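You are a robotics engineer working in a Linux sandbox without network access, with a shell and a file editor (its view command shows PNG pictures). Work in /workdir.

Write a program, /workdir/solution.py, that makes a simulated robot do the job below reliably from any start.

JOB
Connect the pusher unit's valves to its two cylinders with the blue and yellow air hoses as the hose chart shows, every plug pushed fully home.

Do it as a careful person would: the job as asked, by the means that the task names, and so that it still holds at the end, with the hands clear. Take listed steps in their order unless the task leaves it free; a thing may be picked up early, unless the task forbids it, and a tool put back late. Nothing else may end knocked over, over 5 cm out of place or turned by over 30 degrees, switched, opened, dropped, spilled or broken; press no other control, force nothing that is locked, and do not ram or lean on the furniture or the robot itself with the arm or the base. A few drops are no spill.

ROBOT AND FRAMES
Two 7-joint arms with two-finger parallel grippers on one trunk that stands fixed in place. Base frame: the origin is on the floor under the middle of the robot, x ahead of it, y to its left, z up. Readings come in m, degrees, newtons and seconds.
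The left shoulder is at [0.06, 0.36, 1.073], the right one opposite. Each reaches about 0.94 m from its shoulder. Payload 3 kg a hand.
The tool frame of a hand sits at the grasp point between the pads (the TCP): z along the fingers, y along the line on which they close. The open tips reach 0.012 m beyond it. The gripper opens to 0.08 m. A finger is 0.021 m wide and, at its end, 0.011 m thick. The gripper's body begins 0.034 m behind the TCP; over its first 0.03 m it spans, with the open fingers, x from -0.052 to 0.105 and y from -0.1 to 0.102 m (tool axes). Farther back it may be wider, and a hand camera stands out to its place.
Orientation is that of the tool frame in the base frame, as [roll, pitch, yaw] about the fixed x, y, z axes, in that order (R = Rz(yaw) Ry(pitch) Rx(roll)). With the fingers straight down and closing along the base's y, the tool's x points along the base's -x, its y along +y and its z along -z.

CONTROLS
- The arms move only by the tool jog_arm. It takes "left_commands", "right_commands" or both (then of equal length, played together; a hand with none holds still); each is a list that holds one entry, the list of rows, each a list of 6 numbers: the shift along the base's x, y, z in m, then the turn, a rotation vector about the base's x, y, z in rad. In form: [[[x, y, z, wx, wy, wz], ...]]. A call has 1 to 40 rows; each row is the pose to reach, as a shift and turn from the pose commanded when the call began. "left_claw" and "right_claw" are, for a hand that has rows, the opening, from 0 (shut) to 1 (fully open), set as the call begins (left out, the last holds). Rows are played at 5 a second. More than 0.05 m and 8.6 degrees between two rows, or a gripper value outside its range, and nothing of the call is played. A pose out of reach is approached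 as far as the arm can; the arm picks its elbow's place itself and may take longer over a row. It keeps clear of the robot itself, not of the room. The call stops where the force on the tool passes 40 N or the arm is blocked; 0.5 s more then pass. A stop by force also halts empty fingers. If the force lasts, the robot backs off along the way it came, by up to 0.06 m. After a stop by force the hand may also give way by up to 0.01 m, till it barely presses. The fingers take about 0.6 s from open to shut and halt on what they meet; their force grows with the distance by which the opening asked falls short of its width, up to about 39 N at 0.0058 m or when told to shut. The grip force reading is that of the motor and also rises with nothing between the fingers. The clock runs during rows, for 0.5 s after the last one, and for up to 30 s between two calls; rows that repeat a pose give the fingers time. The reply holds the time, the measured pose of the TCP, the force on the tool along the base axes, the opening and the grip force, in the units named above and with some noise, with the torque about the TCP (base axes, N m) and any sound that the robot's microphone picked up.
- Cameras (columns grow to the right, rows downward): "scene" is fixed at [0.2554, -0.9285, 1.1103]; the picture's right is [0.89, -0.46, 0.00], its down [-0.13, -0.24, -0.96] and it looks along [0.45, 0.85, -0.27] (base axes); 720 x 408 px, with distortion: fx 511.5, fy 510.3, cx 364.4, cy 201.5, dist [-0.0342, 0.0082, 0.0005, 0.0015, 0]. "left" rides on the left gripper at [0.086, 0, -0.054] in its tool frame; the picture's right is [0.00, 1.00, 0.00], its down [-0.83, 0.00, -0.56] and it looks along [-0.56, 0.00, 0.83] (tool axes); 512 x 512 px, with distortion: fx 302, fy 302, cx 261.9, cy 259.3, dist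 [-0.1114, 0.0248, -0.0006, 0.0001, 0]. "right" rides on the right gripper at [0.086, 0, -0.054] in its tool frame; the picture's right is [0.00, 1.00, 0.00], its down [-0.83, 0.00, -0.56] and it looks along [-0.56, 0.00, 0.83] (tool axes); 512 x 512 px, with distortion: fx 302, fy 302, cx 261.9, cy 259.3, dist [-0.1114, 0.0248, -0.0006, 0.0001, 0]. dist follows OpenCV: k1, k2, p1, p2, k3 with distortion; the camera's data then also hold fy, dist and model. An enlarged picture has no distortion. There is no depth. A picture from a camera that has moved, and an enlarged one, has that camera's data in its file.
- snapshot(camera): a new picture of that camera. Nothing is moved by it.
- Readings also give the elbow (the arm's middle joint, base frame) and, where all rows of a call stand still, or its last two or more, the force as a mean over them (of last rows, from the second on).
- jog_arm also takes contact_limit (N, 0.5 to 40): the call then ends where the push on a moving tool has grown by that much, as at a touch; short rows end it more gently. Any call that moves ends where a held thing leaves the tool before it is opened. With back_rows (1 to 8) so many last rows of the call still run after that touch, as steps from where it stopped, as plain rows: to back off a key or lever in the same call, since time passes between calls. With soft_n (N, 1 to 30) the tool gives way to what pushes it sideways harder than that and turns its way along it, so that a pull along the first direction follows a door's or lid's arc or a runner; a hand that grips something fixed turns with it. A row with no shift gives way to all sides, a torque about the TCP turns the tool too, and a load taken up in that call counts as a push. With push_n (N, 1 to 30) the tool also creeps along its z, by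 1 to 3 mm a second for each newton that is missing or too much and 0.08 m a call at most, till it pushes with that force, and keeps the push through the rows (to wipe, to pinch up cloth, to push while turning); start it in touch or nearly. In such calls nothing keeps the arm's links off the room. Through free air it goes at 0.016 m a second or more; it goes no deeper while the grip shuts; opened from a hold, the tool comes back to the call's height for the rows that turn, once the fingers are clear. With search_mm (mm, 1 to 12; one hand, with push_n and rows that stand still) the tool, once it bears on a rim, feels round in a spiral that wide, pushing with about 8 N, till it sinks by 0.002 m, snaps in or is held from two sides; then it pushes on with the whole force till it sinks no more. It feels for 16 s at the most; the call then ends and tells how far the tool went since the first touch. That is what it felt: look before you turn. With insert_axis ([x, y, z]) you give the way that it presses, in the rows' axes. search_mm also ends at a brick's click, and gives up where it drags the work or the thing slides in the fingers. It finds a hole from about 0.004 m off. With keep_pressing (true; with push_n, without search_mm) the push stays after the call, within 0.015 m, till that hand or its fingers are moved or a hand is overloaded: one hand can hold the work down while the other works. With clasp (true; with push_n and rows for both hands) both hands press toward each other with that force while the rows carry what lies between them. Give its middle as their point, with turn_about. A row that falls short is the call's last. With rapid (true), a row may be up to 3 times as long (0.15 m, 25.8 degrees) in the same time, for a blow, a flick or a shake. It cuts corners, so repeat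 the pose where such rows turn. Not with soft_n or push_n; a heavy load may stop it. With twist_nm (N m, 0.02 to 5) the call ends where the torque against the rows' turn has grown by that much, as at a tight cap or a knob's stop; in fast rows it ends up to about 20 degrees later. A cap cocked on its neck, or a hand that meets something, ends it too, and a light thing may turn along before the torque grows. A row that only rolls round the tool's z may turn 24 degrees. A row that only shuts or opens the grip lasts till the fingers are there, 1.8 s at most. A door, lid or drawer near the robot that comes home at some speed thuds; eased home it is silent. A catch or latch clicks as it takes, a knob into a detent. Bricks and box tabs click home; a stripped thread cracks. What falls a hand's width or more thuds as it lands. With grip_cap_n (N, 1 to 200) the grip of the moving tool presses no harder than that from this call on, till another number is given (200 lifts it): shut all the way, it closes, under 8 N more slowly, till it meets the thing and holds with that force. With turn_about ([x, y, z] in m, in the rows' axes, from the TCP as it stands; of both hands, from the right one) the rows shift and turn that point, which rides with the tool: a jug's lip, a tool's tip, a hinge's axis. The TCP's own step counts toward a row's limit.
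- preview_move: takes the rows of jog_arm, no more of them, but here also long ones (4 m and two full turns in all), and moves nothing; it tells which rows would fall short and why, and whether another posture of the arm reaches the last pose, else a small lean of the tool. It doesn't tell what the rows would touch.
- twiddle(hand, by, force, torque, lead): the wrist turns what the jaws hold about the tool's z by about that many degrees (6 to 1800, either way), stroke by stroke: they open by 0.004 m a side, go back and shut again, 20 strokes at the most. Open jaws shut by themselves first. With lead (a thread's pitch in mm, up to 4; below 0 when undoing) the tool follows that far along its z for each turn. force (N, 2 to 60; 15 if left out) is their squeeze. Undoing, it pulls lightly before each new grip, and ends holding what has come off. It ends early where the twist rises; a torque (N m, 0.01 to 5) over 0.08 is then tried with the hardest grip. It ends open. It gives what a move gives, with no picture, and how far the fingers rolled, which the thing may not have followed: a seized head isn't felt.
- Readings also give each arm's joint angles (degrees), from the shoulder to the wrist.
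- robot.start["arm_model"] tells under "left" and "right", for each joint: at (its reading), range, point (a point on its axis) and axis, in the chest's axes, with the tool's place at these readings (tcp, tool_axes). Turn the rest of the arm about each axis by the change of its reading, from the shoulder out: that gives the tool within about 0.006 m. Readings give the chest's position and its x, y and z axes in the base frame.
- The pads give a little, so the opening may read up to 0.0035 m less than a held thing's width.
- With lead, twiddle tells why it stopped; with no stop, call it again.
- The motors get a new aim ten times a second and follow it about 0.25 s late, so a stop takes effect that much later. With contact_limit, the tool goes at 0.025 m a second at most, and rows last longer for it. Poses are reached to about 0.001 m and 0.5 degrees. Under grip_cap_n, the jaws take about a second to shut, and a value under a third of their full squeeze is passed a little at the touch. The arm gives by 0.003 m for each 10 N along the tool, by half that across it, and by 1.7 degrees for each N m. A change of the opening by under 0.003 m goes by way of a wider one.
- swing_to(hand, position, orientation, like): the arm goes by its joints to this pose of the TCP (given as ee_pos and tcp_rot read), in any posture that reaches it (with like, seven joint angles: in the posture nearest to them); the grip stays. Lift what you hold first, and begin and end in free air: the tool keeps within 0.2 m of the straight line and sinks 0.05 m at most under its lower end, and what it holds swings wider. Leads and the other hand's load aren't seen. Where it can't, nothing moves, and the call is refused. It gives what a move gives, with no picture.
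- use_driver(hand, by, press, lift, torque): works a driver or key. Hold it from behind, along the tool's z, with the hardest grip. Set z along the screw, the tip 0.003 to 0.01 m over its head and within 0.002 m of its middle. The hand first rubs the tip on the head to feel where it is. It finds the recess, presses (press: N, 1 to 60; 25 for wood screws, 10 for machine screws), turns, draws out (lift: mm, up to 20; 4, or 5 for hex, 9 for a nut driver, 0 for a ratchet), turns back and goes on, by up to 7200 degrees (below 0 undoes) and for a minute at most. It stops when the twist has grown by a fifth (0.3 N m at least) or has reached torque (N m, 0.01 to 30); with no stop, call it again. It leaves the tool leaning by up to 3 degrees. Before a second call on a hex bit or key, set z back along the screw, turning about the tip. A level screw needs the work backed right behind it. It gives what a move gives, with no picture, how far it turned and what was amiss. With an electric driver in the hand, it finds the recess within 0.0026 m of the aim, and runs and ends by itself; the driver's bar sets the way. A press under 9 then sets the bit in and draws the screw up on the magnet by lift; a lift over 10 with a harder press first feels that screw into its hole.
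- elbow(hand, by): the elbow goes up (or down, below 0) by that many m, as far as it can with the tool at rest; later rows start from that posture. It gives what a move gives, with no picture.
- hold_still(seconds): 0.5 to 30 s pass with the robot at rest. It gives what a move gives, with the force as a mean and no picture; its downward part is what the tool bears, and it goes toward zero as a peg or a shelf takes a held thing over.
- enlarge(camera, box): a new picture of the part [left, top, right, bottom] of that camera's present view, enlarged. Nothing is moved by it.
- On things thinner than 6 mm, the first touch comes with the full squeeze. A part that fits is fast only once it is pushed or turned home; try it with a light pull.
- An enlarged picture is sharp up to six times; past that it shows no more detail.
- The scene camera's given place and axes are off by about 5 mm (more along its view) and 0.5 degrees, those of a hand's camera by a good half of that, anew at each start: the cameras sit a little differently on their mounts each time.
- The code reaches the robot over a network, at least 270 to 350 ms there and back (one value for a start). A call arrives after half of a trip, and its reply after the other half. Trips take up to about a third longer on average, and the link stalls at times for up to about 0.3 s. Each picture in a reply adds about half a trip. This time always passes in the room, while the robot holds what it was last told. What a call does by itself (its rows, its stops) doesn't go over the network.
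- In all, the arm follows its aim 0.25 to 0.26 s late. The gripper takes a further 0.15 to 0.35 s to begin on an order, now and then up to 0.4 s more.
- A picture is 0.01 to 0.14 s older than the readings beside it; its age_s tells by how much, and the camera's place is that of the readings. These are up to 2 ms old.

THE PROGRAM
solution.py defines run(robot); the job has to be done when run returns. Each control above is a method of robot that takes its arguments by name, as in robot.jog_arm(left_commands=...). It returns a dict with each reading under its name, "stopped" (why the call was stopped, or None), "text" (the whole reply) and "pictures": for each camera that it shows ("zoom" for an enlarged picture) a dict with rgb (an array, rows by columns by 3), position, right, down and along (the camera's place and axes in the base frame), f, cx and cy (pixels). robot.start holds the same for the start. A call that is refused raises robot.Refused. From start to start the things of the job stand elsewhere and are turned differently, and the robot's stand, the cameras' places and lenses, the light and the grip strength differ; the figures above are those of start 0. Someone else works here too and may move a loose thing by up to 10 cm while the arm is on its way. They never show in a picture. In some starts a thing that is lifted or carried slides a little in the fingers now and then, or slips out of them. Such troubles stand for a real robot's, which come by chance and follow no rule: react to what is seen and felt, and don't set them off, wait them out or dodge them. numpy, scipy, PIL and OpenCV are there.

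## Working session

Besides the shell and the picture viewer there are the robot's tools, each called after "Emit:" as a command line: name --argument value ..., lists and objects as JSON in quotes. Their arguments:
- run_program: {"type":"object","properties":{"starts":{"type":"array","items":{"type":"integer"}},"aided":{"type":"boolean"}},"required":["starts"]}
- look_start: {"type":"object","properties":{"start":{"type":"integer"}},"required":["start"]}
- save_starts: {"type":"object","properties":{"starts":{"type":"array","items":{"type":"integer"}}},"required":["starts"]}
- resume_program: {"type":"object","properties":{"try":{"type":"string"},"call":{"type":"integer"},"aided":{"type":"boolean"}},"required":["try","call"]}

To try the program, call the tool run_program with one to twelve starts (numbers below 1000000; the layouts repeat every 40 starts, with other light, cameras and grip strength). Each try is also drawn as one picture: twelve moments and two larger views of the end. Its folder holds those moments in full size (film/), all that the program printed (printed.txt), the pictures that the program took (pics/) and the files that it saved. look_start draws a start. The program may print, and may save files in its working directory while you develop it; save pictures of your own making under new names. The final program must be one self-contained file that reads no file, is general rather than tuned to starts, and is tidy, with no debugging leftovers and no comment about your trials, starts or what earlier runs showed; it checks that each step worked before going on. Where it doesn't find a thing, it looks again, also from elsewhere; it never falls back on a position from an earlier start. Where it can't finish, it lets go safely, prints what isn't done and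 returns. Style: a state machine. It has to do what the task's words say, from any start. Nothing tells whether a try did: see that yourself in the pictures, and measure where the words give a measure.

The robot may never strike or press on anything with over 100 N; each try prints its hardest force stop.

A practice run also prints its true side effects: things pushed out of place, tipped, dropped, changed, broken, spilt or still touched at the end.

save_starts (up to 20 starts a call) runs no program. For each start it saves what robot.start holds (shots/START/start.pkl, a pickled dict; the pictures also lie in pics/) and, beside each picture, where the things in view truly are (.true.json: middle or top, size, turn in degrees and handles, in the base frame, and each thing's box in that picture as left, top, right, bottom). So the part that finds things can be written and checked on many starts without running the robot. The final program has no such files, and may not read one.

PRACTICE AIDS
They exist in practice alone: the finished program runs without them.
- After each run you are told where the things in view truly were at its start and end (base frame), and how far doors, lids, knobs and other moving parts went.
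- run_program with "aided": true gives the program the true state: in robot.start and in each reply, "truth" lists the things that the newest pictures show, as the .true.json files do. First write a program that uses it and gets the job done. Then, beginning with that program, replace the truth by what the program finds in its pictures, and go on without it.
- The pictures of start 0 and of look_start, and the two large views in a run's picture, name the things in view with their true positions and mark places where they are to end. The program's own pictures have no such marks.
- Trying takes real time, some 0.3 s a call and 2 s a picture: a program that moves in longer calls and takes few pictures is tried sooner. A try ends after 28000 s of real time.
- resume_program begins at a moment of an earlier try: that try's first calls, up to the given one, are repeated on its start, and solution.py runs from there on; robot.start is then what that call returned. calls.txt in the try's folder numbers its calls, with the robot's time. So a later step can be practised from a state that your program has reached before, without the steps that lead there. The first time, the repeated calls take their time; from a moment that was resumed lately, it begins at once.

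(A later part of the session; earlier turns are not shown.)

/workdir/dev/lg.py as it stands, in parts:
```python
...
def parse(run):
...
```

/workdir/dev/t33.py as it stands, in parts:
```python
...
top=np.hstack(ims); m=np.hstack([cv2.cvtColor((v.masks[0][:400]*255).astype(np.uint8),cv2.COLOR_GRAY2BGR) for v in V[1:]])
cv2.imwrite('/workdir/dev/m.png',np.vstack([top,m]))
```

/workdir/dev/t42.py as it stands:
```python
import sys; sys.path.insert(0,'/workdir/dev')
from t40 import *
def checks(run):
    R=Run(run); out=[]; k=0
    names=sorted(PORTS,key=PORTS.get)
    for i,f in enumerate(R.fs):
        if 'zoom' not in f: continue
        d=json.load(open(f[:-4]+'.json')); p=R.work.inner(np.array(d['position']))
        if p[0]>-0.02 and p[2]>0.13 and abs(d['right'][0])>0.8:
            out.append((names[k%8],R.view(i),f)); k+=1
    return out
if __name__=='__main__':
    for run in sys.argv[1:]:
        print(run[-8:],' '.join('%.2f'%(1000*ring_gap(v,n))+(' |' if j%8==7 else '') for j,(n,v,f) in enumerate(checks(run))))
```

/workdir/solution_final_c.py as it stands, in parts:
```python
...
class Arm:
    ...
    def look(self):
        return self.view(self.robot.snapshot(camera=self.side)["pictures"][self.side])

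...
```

Emit:
run_program --starts '[149,150,151,152,153,154,155,156,157,158,159,160]'

```text
start 149: the program ran to its end; ended at 1254 s after 390 calls; force stops 0; side effects: none; picture: runs/055_start149/film.png
truly, at the start (base frame, m): blue air hose middle [0.597, -0.093, 0.743]; blue hose plug middle [0.597, 0.099, 0.747], turned -180.0 degrees; blue hose plug middle [0.599, -0.285, 0.747], turned 0.0 degrees; yellow air hose middle [0.74, -0.255, 0.744]; yellow hose plug middle [0.722, -0.065, 0.747], turned 9.0 degrees; yellow hose plug middle [0.73, -0.446, 0.747], turned 176.0 degrees; blue air hose middle [0.657, -0.05, 0.743]; blue hose plug middle [0.657, 0.142, 0.747], turned -180.0 degrees; blue hose plug middle [0.659, -0.242, 0.747], turned 0.0 degrees; yellow air hose middle [0.76, -0.102, 0.743]; yellow hose plug middle [0.77, 0.09, 0.747], turned 178.0 degrees; yellow hose plug middle [0.753, -0.293, 0.747], turned -2.0 degrees; guide pillar middle [0.7, 0.275, 0.784], turned 0.0 degrees; guide pillar middle [0.75, 0.275, 0.784], turned 0.0 degrees; cavity insert middle [0.62, 0.365, 0.752], turned 6.0 degrees; guide pillar middle [0.8, 0.275, 0.784], turned 0.0 degrees
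truly, at the end (base frame, m): blue air hose middle [0.687, -0.034, 0.76]; blue hose plug middle [0.787, -0.076, 0.776], turned 91.0 degrees; blue hose plug middle [0.787, -0.015, 0.776], turned 89.0 degrees; yellow air hose middle [0.695, -0.021, 0.763]; yellow hose plug middle [0.787, 0.075, 0.776], turned -89.0 degrees; yellow hose plug middle [0.787, -0.112, 0.776], turned -89.0 degrees; blue air hose middle [0.688, -0.195, 0.757]; blue hose plug middle [0.787, -0.245, 0.776], turned 90.0 degrees; blue hose plug middle [0.787, -0.148, 0.776], turned 87.0 degrees; yellow air hose middle [0.691, -0.258, 0.761]; yellow hose plug middle [0.787, -0.184, 0.776], turned -90.0 degrees; yellow hose plug middle [0.787, -0.335, 0.776], turned -91.0 degrees
Done: 1A to pusher 1 OUT.
Done: 1B to pusher 1 BACK.
Done: 2A to pusher 2 OUT.
Done: 2B to pusher 2 BACK.

start 150: the program ran to its end; ended at 950 s after 304 calls; force stops 0; side effects: none; picture: runs/055_start150/film.png
truly, at the start (base frame, m): blue air hose middle [0.717, -0.269, 0.747]; blue hose plug middle [0.789, -0.091, 0.747], turned 162.0 degrees; blue hose plug middle [0.653, -0.45, 0.747], turned -18.0 degrees; yellow air hose middle [0.731, -0.093, 0.743]; yellow hose plug middle [0.731, 0.098, 0.747], turned -7.0 degrees; yellow hose plug middle [0.765, -0.281, 0.747], turned -165.0 degrees; blue air hose middle [0.679, -0.095, 0.743]; blue hose plug middle [0.675, 0.097, 0.747], turned 2.0 degrees; blue hose plug middle [0.669, -0.287, 0.747], turned 174.0 degrees; yellow air hose middle [0.742, -0.196, 0.745]; yellow hose plug middle [0.756, -0.005, 0.747], turned -179.0 degrees; yellow hose plug middle [0.709, -0.385, 0.747], turned -16.0 degrees; guide pillar middle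 [0.7, 0.225, 0.784], turned 0.0 degrees; guide pillar middle [0.75, 0.225, 0.784], turned 0.0 degrees; guide pillar middle [0.8, 0.225, 0.784], turned 0.0 degrees; thick guide pillar middle [0.85, 0.225, 0.784], turned 0.0 degrees
truly, at the end (base frame, m): blue air hose middle [0.688, -0.247, 0.757]; blue hose plug middle [0.787, -0.295, 0.776], turned 89.0 degrees; blue hose plug middle [0.787, -0.198, 0.776], turned 89.0 degrees; yellow air hose middle [0.695, -0.07, 0.762]; yellow hose plug middle [0.787, -0.162, 0.776], turned 86.0 degrees; yellow hose plug middle [0.787, 0.025, 0.776], turned 90.0 degrees; blue air hose middle [0.688, -0.096, 0.757]; blue hose plug middle [0.787, -0.126, 0.776], turned -89.0 degrees; blue hose plug middle [0.787, -0.065, 0.776], turned -90.0 degrees; yellow air hose middle [0.691, -0.307, 0.761]; yellow hose plug middle [0.787, -0.385, 0.776], turned -88.0 degrees; yellow hose plug middle [0.787, -0.234, 0.776], turned -90.0 degrees
Done: 1A to pusher 1 OUT.
Done: 1B to pusher 1 BACK.
Done: 2A to pusher 2 OUT.
Done: 2B to pusher 2 BACK.

start 151: the program ran to its end; ended at 922 s after 299 calls; force stops 0; side effects: none; picture: runs/055_start151/film.png
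truly, at the start (base frame, m): blue air hose middle [0.702, -0.023, 0.743]; blue hose plug middle [0.714, 0.168, 0.747], turned 177.0 degrees; blue hose plug middle [0.691, -0.215, 0.747], turned -3.0 degrees; yellow air hose middle [0.596, -0.13, 0.743]; yellow hose plug middle [0.624, 0.06, 0.747], turned 172.0 degrees; yellow hose plug middle [0.569, -0.32, 0.747], turned -8.0 degrees; blue air hose middle [0.654, -0.162, 0.743]; blue hose plug middle [0.661, 0.03, 0.747], turned 178.0 degrees; blue hose plug middle [0.648, -0.354, 0.747], turned -2.0 degrees; yellow air hose middle [0.707, -0.198, 0.743]; yellow hose plug middle [0.732, -0.007, 0.747], turned 173.0 degrees; yellow hose plug middle [0.684, -0.388, 0.747], turned -7.0 degrees; guide pillar middle [0.7, 0.275, 0.784], turned 0.0 degrees; guide pillar middle [0.75, 0.275, 0.784], turned 0.0 degrees; cavity insert middle [0.62, 0.365, 0.752], turned 6.0 degrees; guide pillar middle [0.8, 0.275, 0.784], turned 0.0 degrees
truly, at the end (base frame, m): blue air hose middle [0.688, -0.195, 0.757]; blue hose plug middle [0.787, -0.148, 0.776], turned -88.0 degrees; blue hose plug middle [0.787, -0.245, 0.776], turned -92.0 degrees; yellow air hose middle [0.692, -0.257, 0.757]; yellow hose plug middle [0.787, -0.184, 0.776], turned 88.0 degrees; yellow hose plug middle [0.787, -0.335, 0.776], turned -93.0 degrees; blue air hose middle [0.687, -0.048, 0.756]; blue hose plug middle [0.787, -0.076, 0.776], turned 90.0 degrees; blue hose plug middle [0.787, -0.015, 0.776], turned 91.0 degrees; yellow air hose middle [0.695, -0.021, 0.761]; yellow hose plug middle [0.787, 0.075, 0.776], turned -82.0 degrees; yellow hose plug middle [0.787, -0.112, 0.776], turned 92.0 degrees
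Done: 1A to pusher 1 OUT.
Done: 1B to pusher 1 BACK.
Done: 2A to pusher 2 OUT.
Done: 2B to pusher 2 BACK.

start 152: the program ran to its end; ended at 1096 s after 368 calls; force stops 0; side effects: none; picture: runs/055_start152/film.png
truly, at the start (base frame, m): blue air hose middle [0.629, -0.287, 0.743]; blue hose plug middle [0.564, -0.106, 0.747], turned -159.0 degrees; blue hose plug middle [0.68, -0.471, 0.747], turned 11.0 degrees; yellow air hose middle [0.624, -0.159, 0.745]; yellow hose plug middle [0.607, 0.029, 0.747], turned -165.0 degrees; yellow hose plug middle [0.59, -0.346, 0.747], turned -30.0 degrees; blue air hose middle [0.728, -0.245, 0.743]; blue hose plug middle [0.781, -0.063, 0.747], turned 157.0 degrees; blue hose plug middle [0.725, -0.433, 0.747], turned 10.0 degrees; yellow air hose middle [0.713, -0.088, 0.745]; yellow hose plug middle [0.703, 0.1, 0.747], turned 175.0 degrees; yellow hose plug middle [0.78, -0.264, 0.747], turned 28.0 degrees; guide pillar middle [0.7, 0.225, 0.784], turned 0.0 degrees; guide pillar middle [0.75, 0.225, 0.784], turned 0.0 degrees; cavity insert middle [0.62, 0.315, 0.752], turned 6.0 degrees; guide pillar middle [0.8, 0.225, 0.784], turned 0.0 degrees
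truly, at the end (base frame, m): blue air hose middle [0.688, -0.244, 0.757]; blue hose plug middle [0.787, -0.295, 0.776], turned 88.0 degrees; blue hose plug middle [0.787, -0.198, 0.776], turned 99.0 degrees; yellow air hose middle [0.698, -0.069, 0.759]; yellow hose plug middle [0.787, -0.162, 0.776], turned -90.0 degrees; yellow hose plug middle [0.787, 0.025, 0.776], turned -90.0 degrees; blue air hose middle [0.687, -0.099, 0.757]; blue hose plug middle [0.787, -0.065, 0.776], turned -78.0 degrees; blue hose plug middle [0.787, -0.126, 0.776], turned 93.0 degrees; yellow air hose middle [0.693, -0.31, 0.758]; yellow hose plug middle [0.787, -0.234, 0.776], turned 90.0 degrees; yellow hose plug middle [0.787, -0.385, 0.776], turned 90.0 degrees
Done: 1A to pusher 1 OUT.
Done: 1B to pusher 1 BACK.
Done: 2A to pusher 2 OUT.
Done: 2B to pusher 2 BACK.

start 153: the program ran to its end; ended at 932 s after 311 calls; force stops 0; side effects: none; picture: runs/055_start153/film.png
truly, at the start (base frame, m): blue air hose middle [0.637, -0.082, 0.743]; blue hose plug middle [0.71, 0.095, 0.747], turned 156.0 degrees; blue hose plug middle [0.581, -0.265, 0.747], turned -14.0 degrees; yellow air hose middle [0.752, -0.283, 0.743]; yellow hose plug middle [0.764, -0.091, 0.747], turned 176.0 degrees; yellow hose plug middle [0.741, -0.475, 0.747], turned -4.0 degrees; blue air hose middle [0.664, -0.143, 0.745]; blue hose plug middle [0.593, 0.028, 0.747], turned -130.0 degrees; blue hose plug middle [0.659, -0.329, 0.747], turned -16.0 degrees; yellow air hose middle [0.715, -0.255, 0.743]; yellow hose plug middle [0.725, -0.063, 0.747], turned 177.0 degrees; yellow hose plug middle [0.706, -0.447, 0.747], turned -3.0 degrees; guide pillar middle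 [0.7, 0.225, 0.784], turned 0.0 degrees; cavity insert middle [0.62, 0.315, 0.752], turned 6.0 degrees; guide pillar middle [0.75, 0.225, 0.784], turned 0.0 degrees; guide pillar middle [0.8, 0.225, 0.784], turned 0.0 degrees
truly, at the end (base frame, m): blue air hose middle [0.688, -0.247, 0.758]; blue hose plug middle [0.787, -0.295, 0.776], turned 91.0 degrees; blue hose plug middle [0.787, -0.198, 0.776], turned 90.0 degrees; yellow air hose middle [0.692, -0.309, 0.757]; yellow hose plug middle [0.787, -0.385, 0.776], turned -87.0 degrees; yellow hose plug middle [0.787, -0.234, 0.776], turned -91.0 degrees; blue air hose middle [0.687, -0.098, 0.757]; blue hose plug middle [0.787, -0.126, 0.776], turned 88.0 degrees; blue hose plug middle [0.787, -0.065, 0.776], turned 92.0 degrees; yellow air hose middle [0.696, -0.069, 0.757]; yellow hose plug middle [0.787, 0.025, 0.776], turned -90.0 degrees; yellow hose plug middle [0.787, -0.162, 0.776], turned -108.0 degrees
Done: 1A to pusher 1 OUT.
Done: 1B to pusher 1 BACK.
Done: 2A to pusher 2 OUT.
Done: 2B to pusher 2 BACK.

start 154: the program ran to its end; ended at 1029 s after 340 calls; force stops 0; side effects: none; picture: runs/055_start154/film.png
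truly, at the start (base frame, m): blue air hose middle [0.704, -0.267, 0.743]; blue hose plug middle [0.75, -0.081, 0.747], turned 166.0 degrees; blue hose plug middle [0.66, -0.454, 0.747], turned -14.0 degrees; yellow air hose middle [0.597, -0.148, 0.743]; yellow hose plug middle [0.621, 0.042, 0.747], turned 173.0 degrees; yellow hose plug middle [0.575, -0.339, 0.747], turned -7.0 degrees; blue air hose middle [0.675, -0.135, 0.743]; blue hose plug middle [0.684, 0.057, 0.747], turned 178.0 degrees; blue hose plug middle [0.668, -0.326, 0.747], turned -2.0 degrees; yellow air hose middle [0.771, -0.126, 0.743]; yellow hose plug middle [0.773, 0.066, 0.747], turned 180.0 degrees; yellow hose plug middle [0.771, -0.318, 0.747], turned 0.0 degrees; bronze filter middle [0.705, -0.62, 0.757], turned 0.0 degrees; bronze filter middle [0.755, -0.62, 0.757], turned 0.0 degrees
truly, at the end (base frame, m): blue air hose middle [0.688, -0.248, 0.76]; blue hose plug middle [0.787, -0.295, 0.776], turned 90.0 degrees; blue hose plug middle [0.787, -0.198, 0.776], turned 90.0 degrees; yellow air hose middle [0.696, -0.071, 0.757]; yellow hose plug middle [0.787, 0.025, 0.776], turned -84.0 degrees; yellow hose plug middle [0.787, -0.162, 0.776], turned 89.0 degrees; blue air hose middle [0.691, -0.08, 0.759]; blue hose plug middle [0.787, -0.126, 0.776], turned -87.0 degrees; blue hose plug middle [0.787, -0.065, 0.776], turned 96.0 degrees; yellow air hose middle [0.691, -0.307, 0.761]; yellow hose plug middle [0.787, -0.385, 0.776], turned -43.0 degrees; yellow hose plug middle [0.787, -0.234, 0.776], turned -90.0 degrees
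Done: 1A to pusher 1 OUT.
Done: 1B to pusher 1 BACK.
Done: 2A to pusher 2 OUT.
Done: 2B to pusher 2 BACK.

start 155: the program ran to its end; ended at 910 s after 303 calls; force stops 0; side effects: none; picture: runs/055_start155/film.png
truly, at the start (base frame, m): blue air hose middle [0.609, -0.117, 0.743]; blue hose plug middle [0.631, 0.073, 0.747], turned 174.0 degrees; blue hose plug middle [0.589, -0.308, 0.747], turned -6.0 degrees; yellow air hose middle [0.653, -0.243, 0.743]; yellow hose plug middle [0.692, -0.056, 0.747], turned 168.0 degrees; yellow hose plug middle [0.615, -0.432, 0.747], turned -12.0 degrees; blue air hose middle [0.729, -0.259, 0.743]; blue hose plug middle [0.737, -0.067, 0.747], turned 178.0 degrees; blue hose plug middle [0.724, -0.451, 0.747], turned -2.0 degrees; yellow air hose middle [0.715, -0.078, 0.743]; yellow hose plug middle [0.716, 0.114, 0.747], turned -180.0 degrees; yellow hose plug middle [0.717, -0.27, 0.747], turned 0.0 degrees; bronze filter middle [0.705, -0.62, 0.757], turned 0.0 degrees; bronze filter middle [0.755, -0.62, 0.757], turned 0.0 degrees; pick head body middle [0.625, -0.78, 0.769], turned -84.0 degrees; bronze filter middle [0.805, -0.62, 0.757], turned 0.0 degrees
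truly, at the end (base frame, m): blue air hose middle [0.687, -0.096, 0.756]; blue hose plug middle [0.787, -0.065, 0.776], turned -86.0 degrees; blue hose plug middle [0.787, -0.126, 0.776], turned 92.0 degrees; yellow air hose middle [0.692, -0.311, 0.757]; yellow hose plug middle [0.787, -0.385, 0.776], turned 89.0 degrees; yellow hose plug middle [0.787, -0.234, 0.776], turned 92.0 degrees; blue air hose middle [0.688, -0.244, 0.757]; blue hose plug middle [0.787, -0.295, 0.776], turned -83.0 degrees; blue hose plug middle [0.787, -0.198, 0.776], turned -92.0 degrees; yellow air hose middle [0.696, -0.07, 0.762]; yellow hose plug middle [0.787, -0.162, 0.776], turned -90.0 degrees; yellow hose plug middle [0.787, 0.025, 0.776], turned -91.0 degrees
Done: 1A to pusher 1 OUT.
Done: 1B to pusher 1 BACK.
Done: 2A to pusher 2 OUT.
Done: 2B to pusher 2 BACK.

start 156: the program ran to its end; ended at 986 s after 320 calls; force stops 0; side effects: none; picture: runs/055_start156/film.png
truly, at the start (base frame, m): blue air hose middle [0.64, -0.314, 0.746]; blue hose plug middle [0.589, -0.129, 0.747], turned -163.0 degrees; blue hose plug middle [0.701, -0.496, 0.747], turned 19.0 degrees; yellow air hose middle [0.64, -0.203, 0.743]; yellow hose plug middle [0.634, -0.012, 0.747], turned -171.0 degrees; yellow hose plug middle [0.619, -0.394, 0.747], turned -10.0 degrees; blue air hose middle [0.743, -0.274, 0.743]; blue hose plug middle [0.733, -0.083, 0.747], turned -177.0 degrees; blue hose plug middle [0.756, -0.466, 0.747], turned 3.0 degrees; yellow air hose middle [0.701, -0.08, 0.743]; yellow hose plug middle [0.674, 0.111, 0.747], turned -172.0 degrees; yellow hose plug middle [0.73, -0.269, 0.747], turned 8.0 degrees; guide pillar middle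 [0.7, 0.225, 0.784], turned 0.0 degrees; guide pillar middle [0.75, 0.225, 0.784], turned 0.0 degrees; cavity insert middle [0.62, 0.315, 0.752], turned 6.0 degrees; guide pillar middle [0.8, 0.225, 0.784], turned 0.0 degrees
truly, at the end (base frame, m): blue air hose middle [0.688, -0.247, 0.757]; blue hose plug middle [0.787, -0.198, 0.776], turned 90.0 degrees; blue hose plug middle [0.787, -0.295, 0.776], turned 98.0 degrees; yellow air hose middle [0.694, -0.069, 0.762]; yellow hose plug middle [0.787, -0.162, 0.776], turned 91.0 degrees; yellow hose plug middle [0.787, 0.025, 0.775], turned 91.0 degrees; blue air hose middle [0.688, -0.094, 0.757]; blue hose plug middle [0.787, -0.126, 0.776], turned -90.0 degrees; blue hose plug middle [0.787, -0.065, 0.776], turned -92.0 degrees; yellow air hose middle [0.692, -0.309, 0.757]; yellow hose plug middle [0.787, -0.234, 0.776], turned 90.0 degrees; yellow hose plug middle [0.787, -0.385, 0.776], turned -98.0 degrees
Done: 1A to pusher 1 OUT.
Done: 1B to pusher 1 BACK.
Done: 2A to pusher 2 OUT.
Done: 2B to pusher 2 BACK.

start 157: the program ran to its end; ended at 978 s after 321 calls; force stops 0; side effects: none; picture: runs/055_start157/film.png
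truly, at the start (base frame, m): blue air hose middle [0.6, -0.113, 0.743]; blue hose plug middle [0.598, 0.079, 0.747], turned -179.0 degrees; blue hose plug middle [0.604, -0.305, 0.747], turned 1.0 degrees; yellow air hose middle [0.68, -0.298, 0.743]; yellow hose plug middle [0.619, -0.116, 0.747], turned -159.0 degrees; yellow hose plug middle [0.727, -0.484, 0.747], turned 10.0 degrees; blue air hose middle [0.683, -0.261, 0.745]; blue hose plug middle [0.69, -0.07, 0.747], turned 2.0 degrees; blue hose plug middle [0.655, -0.451, 0.747], turned 169.0 degrees; yellow air hose middle [0.743, -0.196, 0.743]; yellow hose plug middle [0.747, -0.004, 0.747], turned 179.0 degrees; yellow hose plug middle [0.742, -0.388, 0.747], turned -1.0 degrees; bronze filter middle [0.705, -0.62, 0.757], turned 0.0 degrees; bronze filter middle [0.755, -0.62, 0.757], turned 0.0 degrees; pick head body middle [0.625, -0.78, 0.769], turned -84.0 degrees; guide pillar middle [0.7, 0.225, 0.784], turned 0.0 degrees
truly, at the end (base frame, m): blue air hose middle [0.688, -0.244, 0.757]; blue hose plug middle [0.787, -0.295, 0.776], turned 81.0 degrees; blue hose plug middle [0.787, -0.198, 0.776], turned -92.0 degrees; yellow air hose middle [0.695, -0.07, 0.761]; yellow hose plug middle [0.787, -0.162, 0.776], turned 85.0 degrees; yellow hose plug middle [0.787, 0.025, 0.776], turned 93.0 degrees; blue air hose middle [0.688, -0.095, 0.757]; blue hose plug middle [0.787, -0.065, 0.776], turned -90.0 degrees; blue hose plug middle [0.787, -0.126, 0.776], turned -90.0 degrees; yellow air hose middle [0.693, -0.309, 0.759]; yellow hose plug middle [0.787, -0.234, 0.776], turned 91.0 degrees; yellow hose plug middle [0.787, -0.385, 0.776], turned 90.0 degrees
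Done: 1A to pusher 1 OUT.
Done: 1B to pusher 1 BACK.
Done: 2A to pusher 2 OUT.
Done: 2B to pusher 2 BACK.

start 158: the program ran to its end; ended at 1270 s after 418 calls; force stops 0; side effects: none; picture: runs/055_start158/film.png
truly, at the start (base frame, m): blue air hose middle [0.674, -0.205, 0.745]; blue hose plug middle [0.596, -0.034, 0.747], turned -146.0 degrees; blue hose plug middle [0.698, -0.392, 0.747], turned -4.0 degrees; yellow air hose middle [0.59, -0.103, 0.743]; yellow hose plug middle [0.604, 0.087, 0.747], turned 167.0 degrees; yellow hose plug middle [0.607, -0.294, 0.747], turned 8.0 degrees; blue air hose middle [0.706, -0.096, 0.743]; blue hose plug middle [0.772, 0.084, 0.747], turned -18.0 degrees; blue hose plug middle [0.625, -0.269, 0.747], turned 155.0 degrees; yellow air hose middle [0.707, -0.127, 0.747]; yellow hose plug middle [0.68, 0.063, 0.747], turned 8.0 degrees; yellow hose plug middle [0.721, -0.318, 0.747], turned -176.0 degrees; guide pillar middle [0.7, 0.225, 0.784], turned 0.0 degrees; guide pillar middle [0.75, 0.225, 0.784], turned 0.0 degrees; cavity insert middle [0.62, 0.315, 0.752], turned 6.0 degrees; guide pillar middle [0.8, 0.225, 0.784], turned 0.0 degrees
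truly, at the end (base frame, m): blue air hose middle [0.687, -0.098, 0.758]; blue hose plug middle [0.787, -0.126, 0.776], turned 86.0 degrees; blue hose plug middle [0.787, -0.065, 0.776], turned 90.0 degrees; yellow air hose middle [0.696, -0.069, 0.757]; yellow hose plug middle [0.787, -0.162, 0.776], turned 89.0 degrees; yellow hose plug middle [0.787, 0.025, 0.776], turned 92.0 degrees; blue air hose middle [0.688, -0.248, 0.758]; blue hose plug middle [0.787, -0.295, 0.776], turned 90.0 degrees; blue hose plug middle [0.787, -0.198, 0.776], turned 93.0 degrees; yellow air hose middle [0.691, -0.31, 0.759]; yellow hose plug middle [0.787, -0.234, 0.776], turned -90.0 degrees; yellow hose plug middle [0.787, -0.385, 0.776], turned -90.0 degrees
Done: 1A to pusher 1 OUT.
Done: 1B to pusher 1 BACK.
Done: 2A to pusher 2 OUT.
Done: 2B to pusher 2 BACK.

start 159: the program ran to its end; ended at 1012 s after 333 calls; force stops 0; side effects: none; picture: runs/055_start159/film.png
truly, at the start (base frame, m): blue air hose middle [0.578, -0.159, 0.743]; blue hose plug middle [0.574, 0.033, 0.747], turned -178.0 degrees; blue hose plug middle [0.585, -0.351, 0.747], turned 2.0 degrees; yellow air hose middle [0.743, -0.211, 0.745]; yellow hose plug middle [0.746, -0.024, 0.747], turned -169.0 degrees; yellow hose plug middle [0.669, -0.381, 0.747], turned -49.0 degrees; blue air hose middle [0.713, -0.242, 0.743]; blue hose plug middle [0.661, -0.057, 0.747], turned -170.0 degrees; blue hose plug middle [0.772, -0.424, 0.747], turned 18.0 degrees; yellow air hose middle [0.692, -0.038, 0.745]; yellow hose plug middle [0.727, 0.148, 0.747], turned -3.0 degrees; yellow hose plug middle [0.603, -0.204, 0.747], turned 147.0 degrees; guide pillar middle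 [0.7, 0.275, 0.784], turned 0.0 degrees; guide pillar middle [0.75, 0.275, 0.784], turned 0.0 degrees; guide pillar middle [0.8, 0.275, 0.784], turned 0.0 degrees; cavity insert middle [0.62, 0.365, 0.752], turned 6.0 degrees
truly, at the end (base frame, m): blue air hose middle [0.688, -0.196, 0.758]; blue hose plug middle [0.787, -0.245, 0.776], turned 89.0 degrees; blue hose plug middle [0.787, -0.148, 0.776], turned 88.0 degrees; yellow air hose middle [0.696, -0.02, 0.757]; yellow hose plug middle [0.787, 0.075, 0.776], turned -90.0 degrees; yellow hose plug middle [0.787, -0.112, 0.776], turned -92.0 degrees; blue air hose middle [0.687, -0.048, 0.758]; blue hose plug middle [0.787, -0.076, 0.776], turned -89.0 degrees; blue hose plug middle [0.787, -0.015, 0.776], turned 92.0 degrees; yellow air hose middle [0.692, -0.258, 0.758]; yellow hose plug middle [0.787, -0.335, 0.776], turned 89.0 degrees; yellow hose plug middle [0.787, -0.184, 0.776], turned -91.0 degrees
Done: 1A to pusher 1 OUT.
Done: 1B to pusher 1 BACK.
Done: 2A to pusher 2 OUT.
Done: 2B to pusher 2 BACK.

start 160: the program ran to its end; ended at 964 s after 317 calls; force stops 0; side effects: none; picture: runs/055_start160/film.png
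truly, at the start (base frame, m): blue air hose middle [0.653, -0.301, 0.743]; blue hose plug middle [0.646, -0.109, 0.747], turned 3.0 degrees; blue hose plug middle [0.656, -0.493, 0.747], turned -179.0 degrees; yellow air hose middle [0.625, -0.196, 0.743]; yellow hose plug middle [0.615, -0.004, 0.747], turned -177.0 degrees; yellow hose plug middle [0.638, -0.387, 0.747], turned 4.0 degrees; blue air hose middle [0.708, -0.075, 0.745]; blue hose plug middle [0.758, 0.111, 0.747], turned 168.0 degrees; blue hose plug middle [0.665, -0.262, 0.747], turned -14.0 degrees; yellow air hose middle [0.701, -0.226, 0.743]; yellow hose plug middle [0.631, -0.048, 0.747], turned -152.0 degrees; yellow hose plug middle [0.749, -0.411, 0.747], turned 12.0 degrees; guide pillar middle [0.7, 0.225, 0.784], turned 0.0 degrees; guide pillar middle [0.75, 0.225, 0.784], turned 0.0 degrees; guide pillar middle [0.8, 0.225, 0.784], turned 0.0 degrees; thick guide pillar middle [0.85, 0.225, 0.784], turned 0.0 degrees
truly, at the end (base frame, m): blue air hose middle [0.688, -0.097, 0.756]; blue hose plug middle [0.787, -0.126, 0.776], turned -89.0 degrees; blue hose plug middle [0.787, -0.065, 0.776], turned 93.0 degrees; yellow air hose middle [0.695, -0.069, 0.761]; yellow hose plug middle [0.787, -0.162, 0.776], turned -89.0 degrees; yellow hose plug middle [0.787, 0.025, 0.776], turned 96.0 degrees; blue air hose middle [0.688, -0.245, 0.758]; blue hose plug middle [0.787, -0.295, 0.776], turned 90.0 degrees; blue hose plug middle [0.787, -0.198, 0.776], turned 90.0 degrees; yellow air hose middle [0.691, -0.306, 0.761]; yellow hose plug middle [0.787, -0.234, 0.776], turned 86.0 degrees; yellow hose plug middle [0.787, -0.385, 0.776], turned -97.0 degrees
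Done: 1A to pusher 1 OUT.
Done: 1B to pusher 1 BACK.
Done: 2A to pusher 2 OUT.
Done: 2B to pusher 2 BACK.
```

```bash
cd /workdir; md5sum solution.py solution_final_c.py runs/055_start149/solution.py runs/055_start160/solution.py; grep -c -i -E "open\(|pickle|truth|_say" solution.py; python dev/t42.py runs/055_start1*; python - <<'E'
import glob,cv2,numpy as np
ims=[]
for r in sorted(glob.glob('runs/055_start1*')):
    s=''.join({'jog_arm':'j','snapshot':'S','enlarge':'E'}.get(l.split()[3],'?') for l in open(r+'/calls.txt'))
    print(r[-3:],'enlarged pictures',s.count('E'),'(24 = each plug picked up once, looked at once in the fingers, checked once)')
    im=cv2.imread(sorted(glob.glob(r+'/film/*.png'))[-1]); h,w=im.shape[:2]
    im=cv2.resize(im[:int(h*.9),int(w*.2):int(w*.9)],(480,348),interpolation=cv2.INTER_AREA)
    cv2.putText(im,r[-3:],(8,24),0,0.8,(0,0,200),2); ims.append(im)
cv2.imwrite('dev/m.png',np.vstack([np.hstack(ims[i:i+4]) for i in (0,4,8)]))
E
```

```text
38f5fa2e02aed224020baad554a9c444  solution.py
38f5fa2e02aed224020baad554a9c444  solution_final_c.py
38f5fa2e02aed224020baad554a9c444  runs/055_start149/solution.py
38f5fa2e02aed224020baad554a9c444  runs/055_start160/solution.py
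0
start149 0.00 0.00 0.00 0.00 0.00 0.00 0.00 0.00 |
start150 0.00 0.00 0.00 0.00 0.00 0.00 0.00 0.00 |
start151 0.00 0.00 0.00 0.00 0.00 0.00 0.00 0.00 |
start152 0.00 0.00 0.00 0.00 0.00 0.00 0.00 0.00 |
start153 0.00 0.00 0.00 0.00 0.00 0.00 0.00 0.00 |
start154 0.00 0.00 0.00 0.00 0.00 0.00 0.00 0.00 |
start155 0.00 0.00 0.00 0.00 0.00 0.00 0.00 0.00 |
start156 0.00 0.00 0.00 0.00 0.00 0.00 0.00 0.00 |
start157 0.00 0.00 0.00 0.00 0.00 0.00 0.00 0.00 |
start158 0.00 0.00 0.00 0.00 0.00 0.00 0.00 0.00 |
start159 0.00 0.00 0.00 0.00 0.00 0.00 0.00 0.00 |
start160 0.00 0.00 0.00 0.00 0.00 0.00 0.00 0.00 |
149 enlarged pictures 26 (24 = each plug picked up once, looked at once in the fingers, checked once)
150 enlarged pictures 24 (24 = each plug picked up once, looked at once in the fingers, checked once)
151 enlarged pictures 24 (24 = each plug picked up once, looked at once in the fingers, checked once)
152 enlarged pictures 24 (24 = each plug picked up once, looked at once in the fingers, checked once)
153 enlarged pictures 24 (24 = each plug picked up once, looked at once in the fingers, checked once)
154 enlarged pictures 24 (24 = each plug picked up once, looked at once in the fingers, checked once)
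155 enlarged pictures 24 (24 = each plug picked up once, looked at once in the fingers, checked once)
156 enlarged pictures 24 (24 = each plug picked up once, looked at once in the fingers, checked once)
157 enlarged pictures 24 (24 = each plug picked up once, looked at once in the fingers, checked once)
158 enlarged pictures 24 (24 = each plug picked up once, looked at once in the fingers, checked once)
159 enlarged pictures 24 (24 = each plug picked up once, looked at once in the fingers, checked once)
160 enlarged pictures 24 (24 = each plug picked up once, looked at once in the fingers, checked once)
```

View /workdir/dev/m.png

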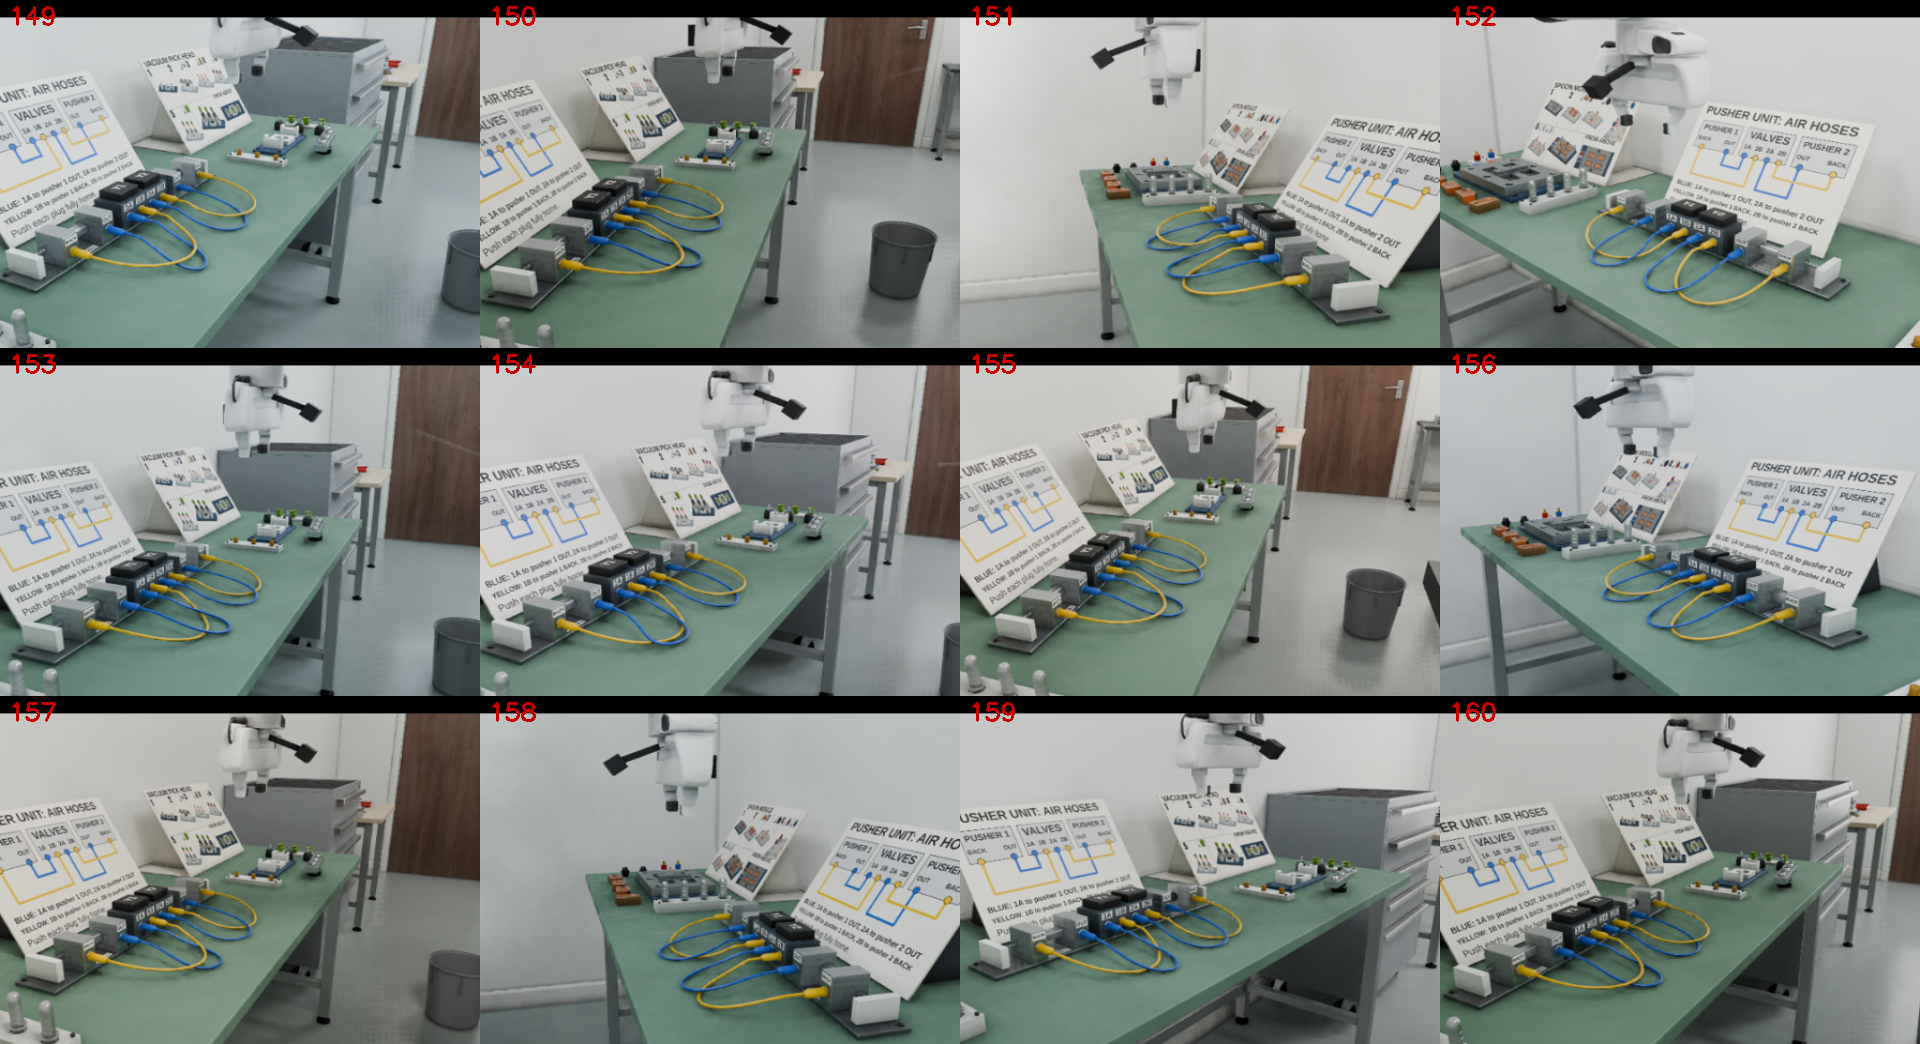

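```bash
cd /workdir; md5sum solution.py solution_final_c.py dev/lib.py; ls runs | tail -3; find runs/055* -name 'solution*.py' | head -3 | xargs -r md5sum; python3 -c "import ast;ast.parse(open('solution.py').read());print('parses')"; wc -l solution.py; grep -nE "open\(|np\.load|pickle|imread|imwrite|truth" solution.py || echo "no file access, no truth"
```

```text
38f5fa2e02aed224020baad554a9c444  solution.py
38f5fa2e02aed224020baad554a9c444  solution_final_c.py
38f5fa2e02aed224020baad554a9c444  dev/lib.py
055_start158
055_start159
055_start160
38f5fa2e02aed224020baad554a9c444  runs/055_start149/solution.py
38f5fa2e02aed224020baad554a9c444  runs/055_start150/solution.py
38f5fa2e02aed224020baad554a9c444  runs/055_start151/solution.py
parses
1754 solution.py
no file access, no truth
```

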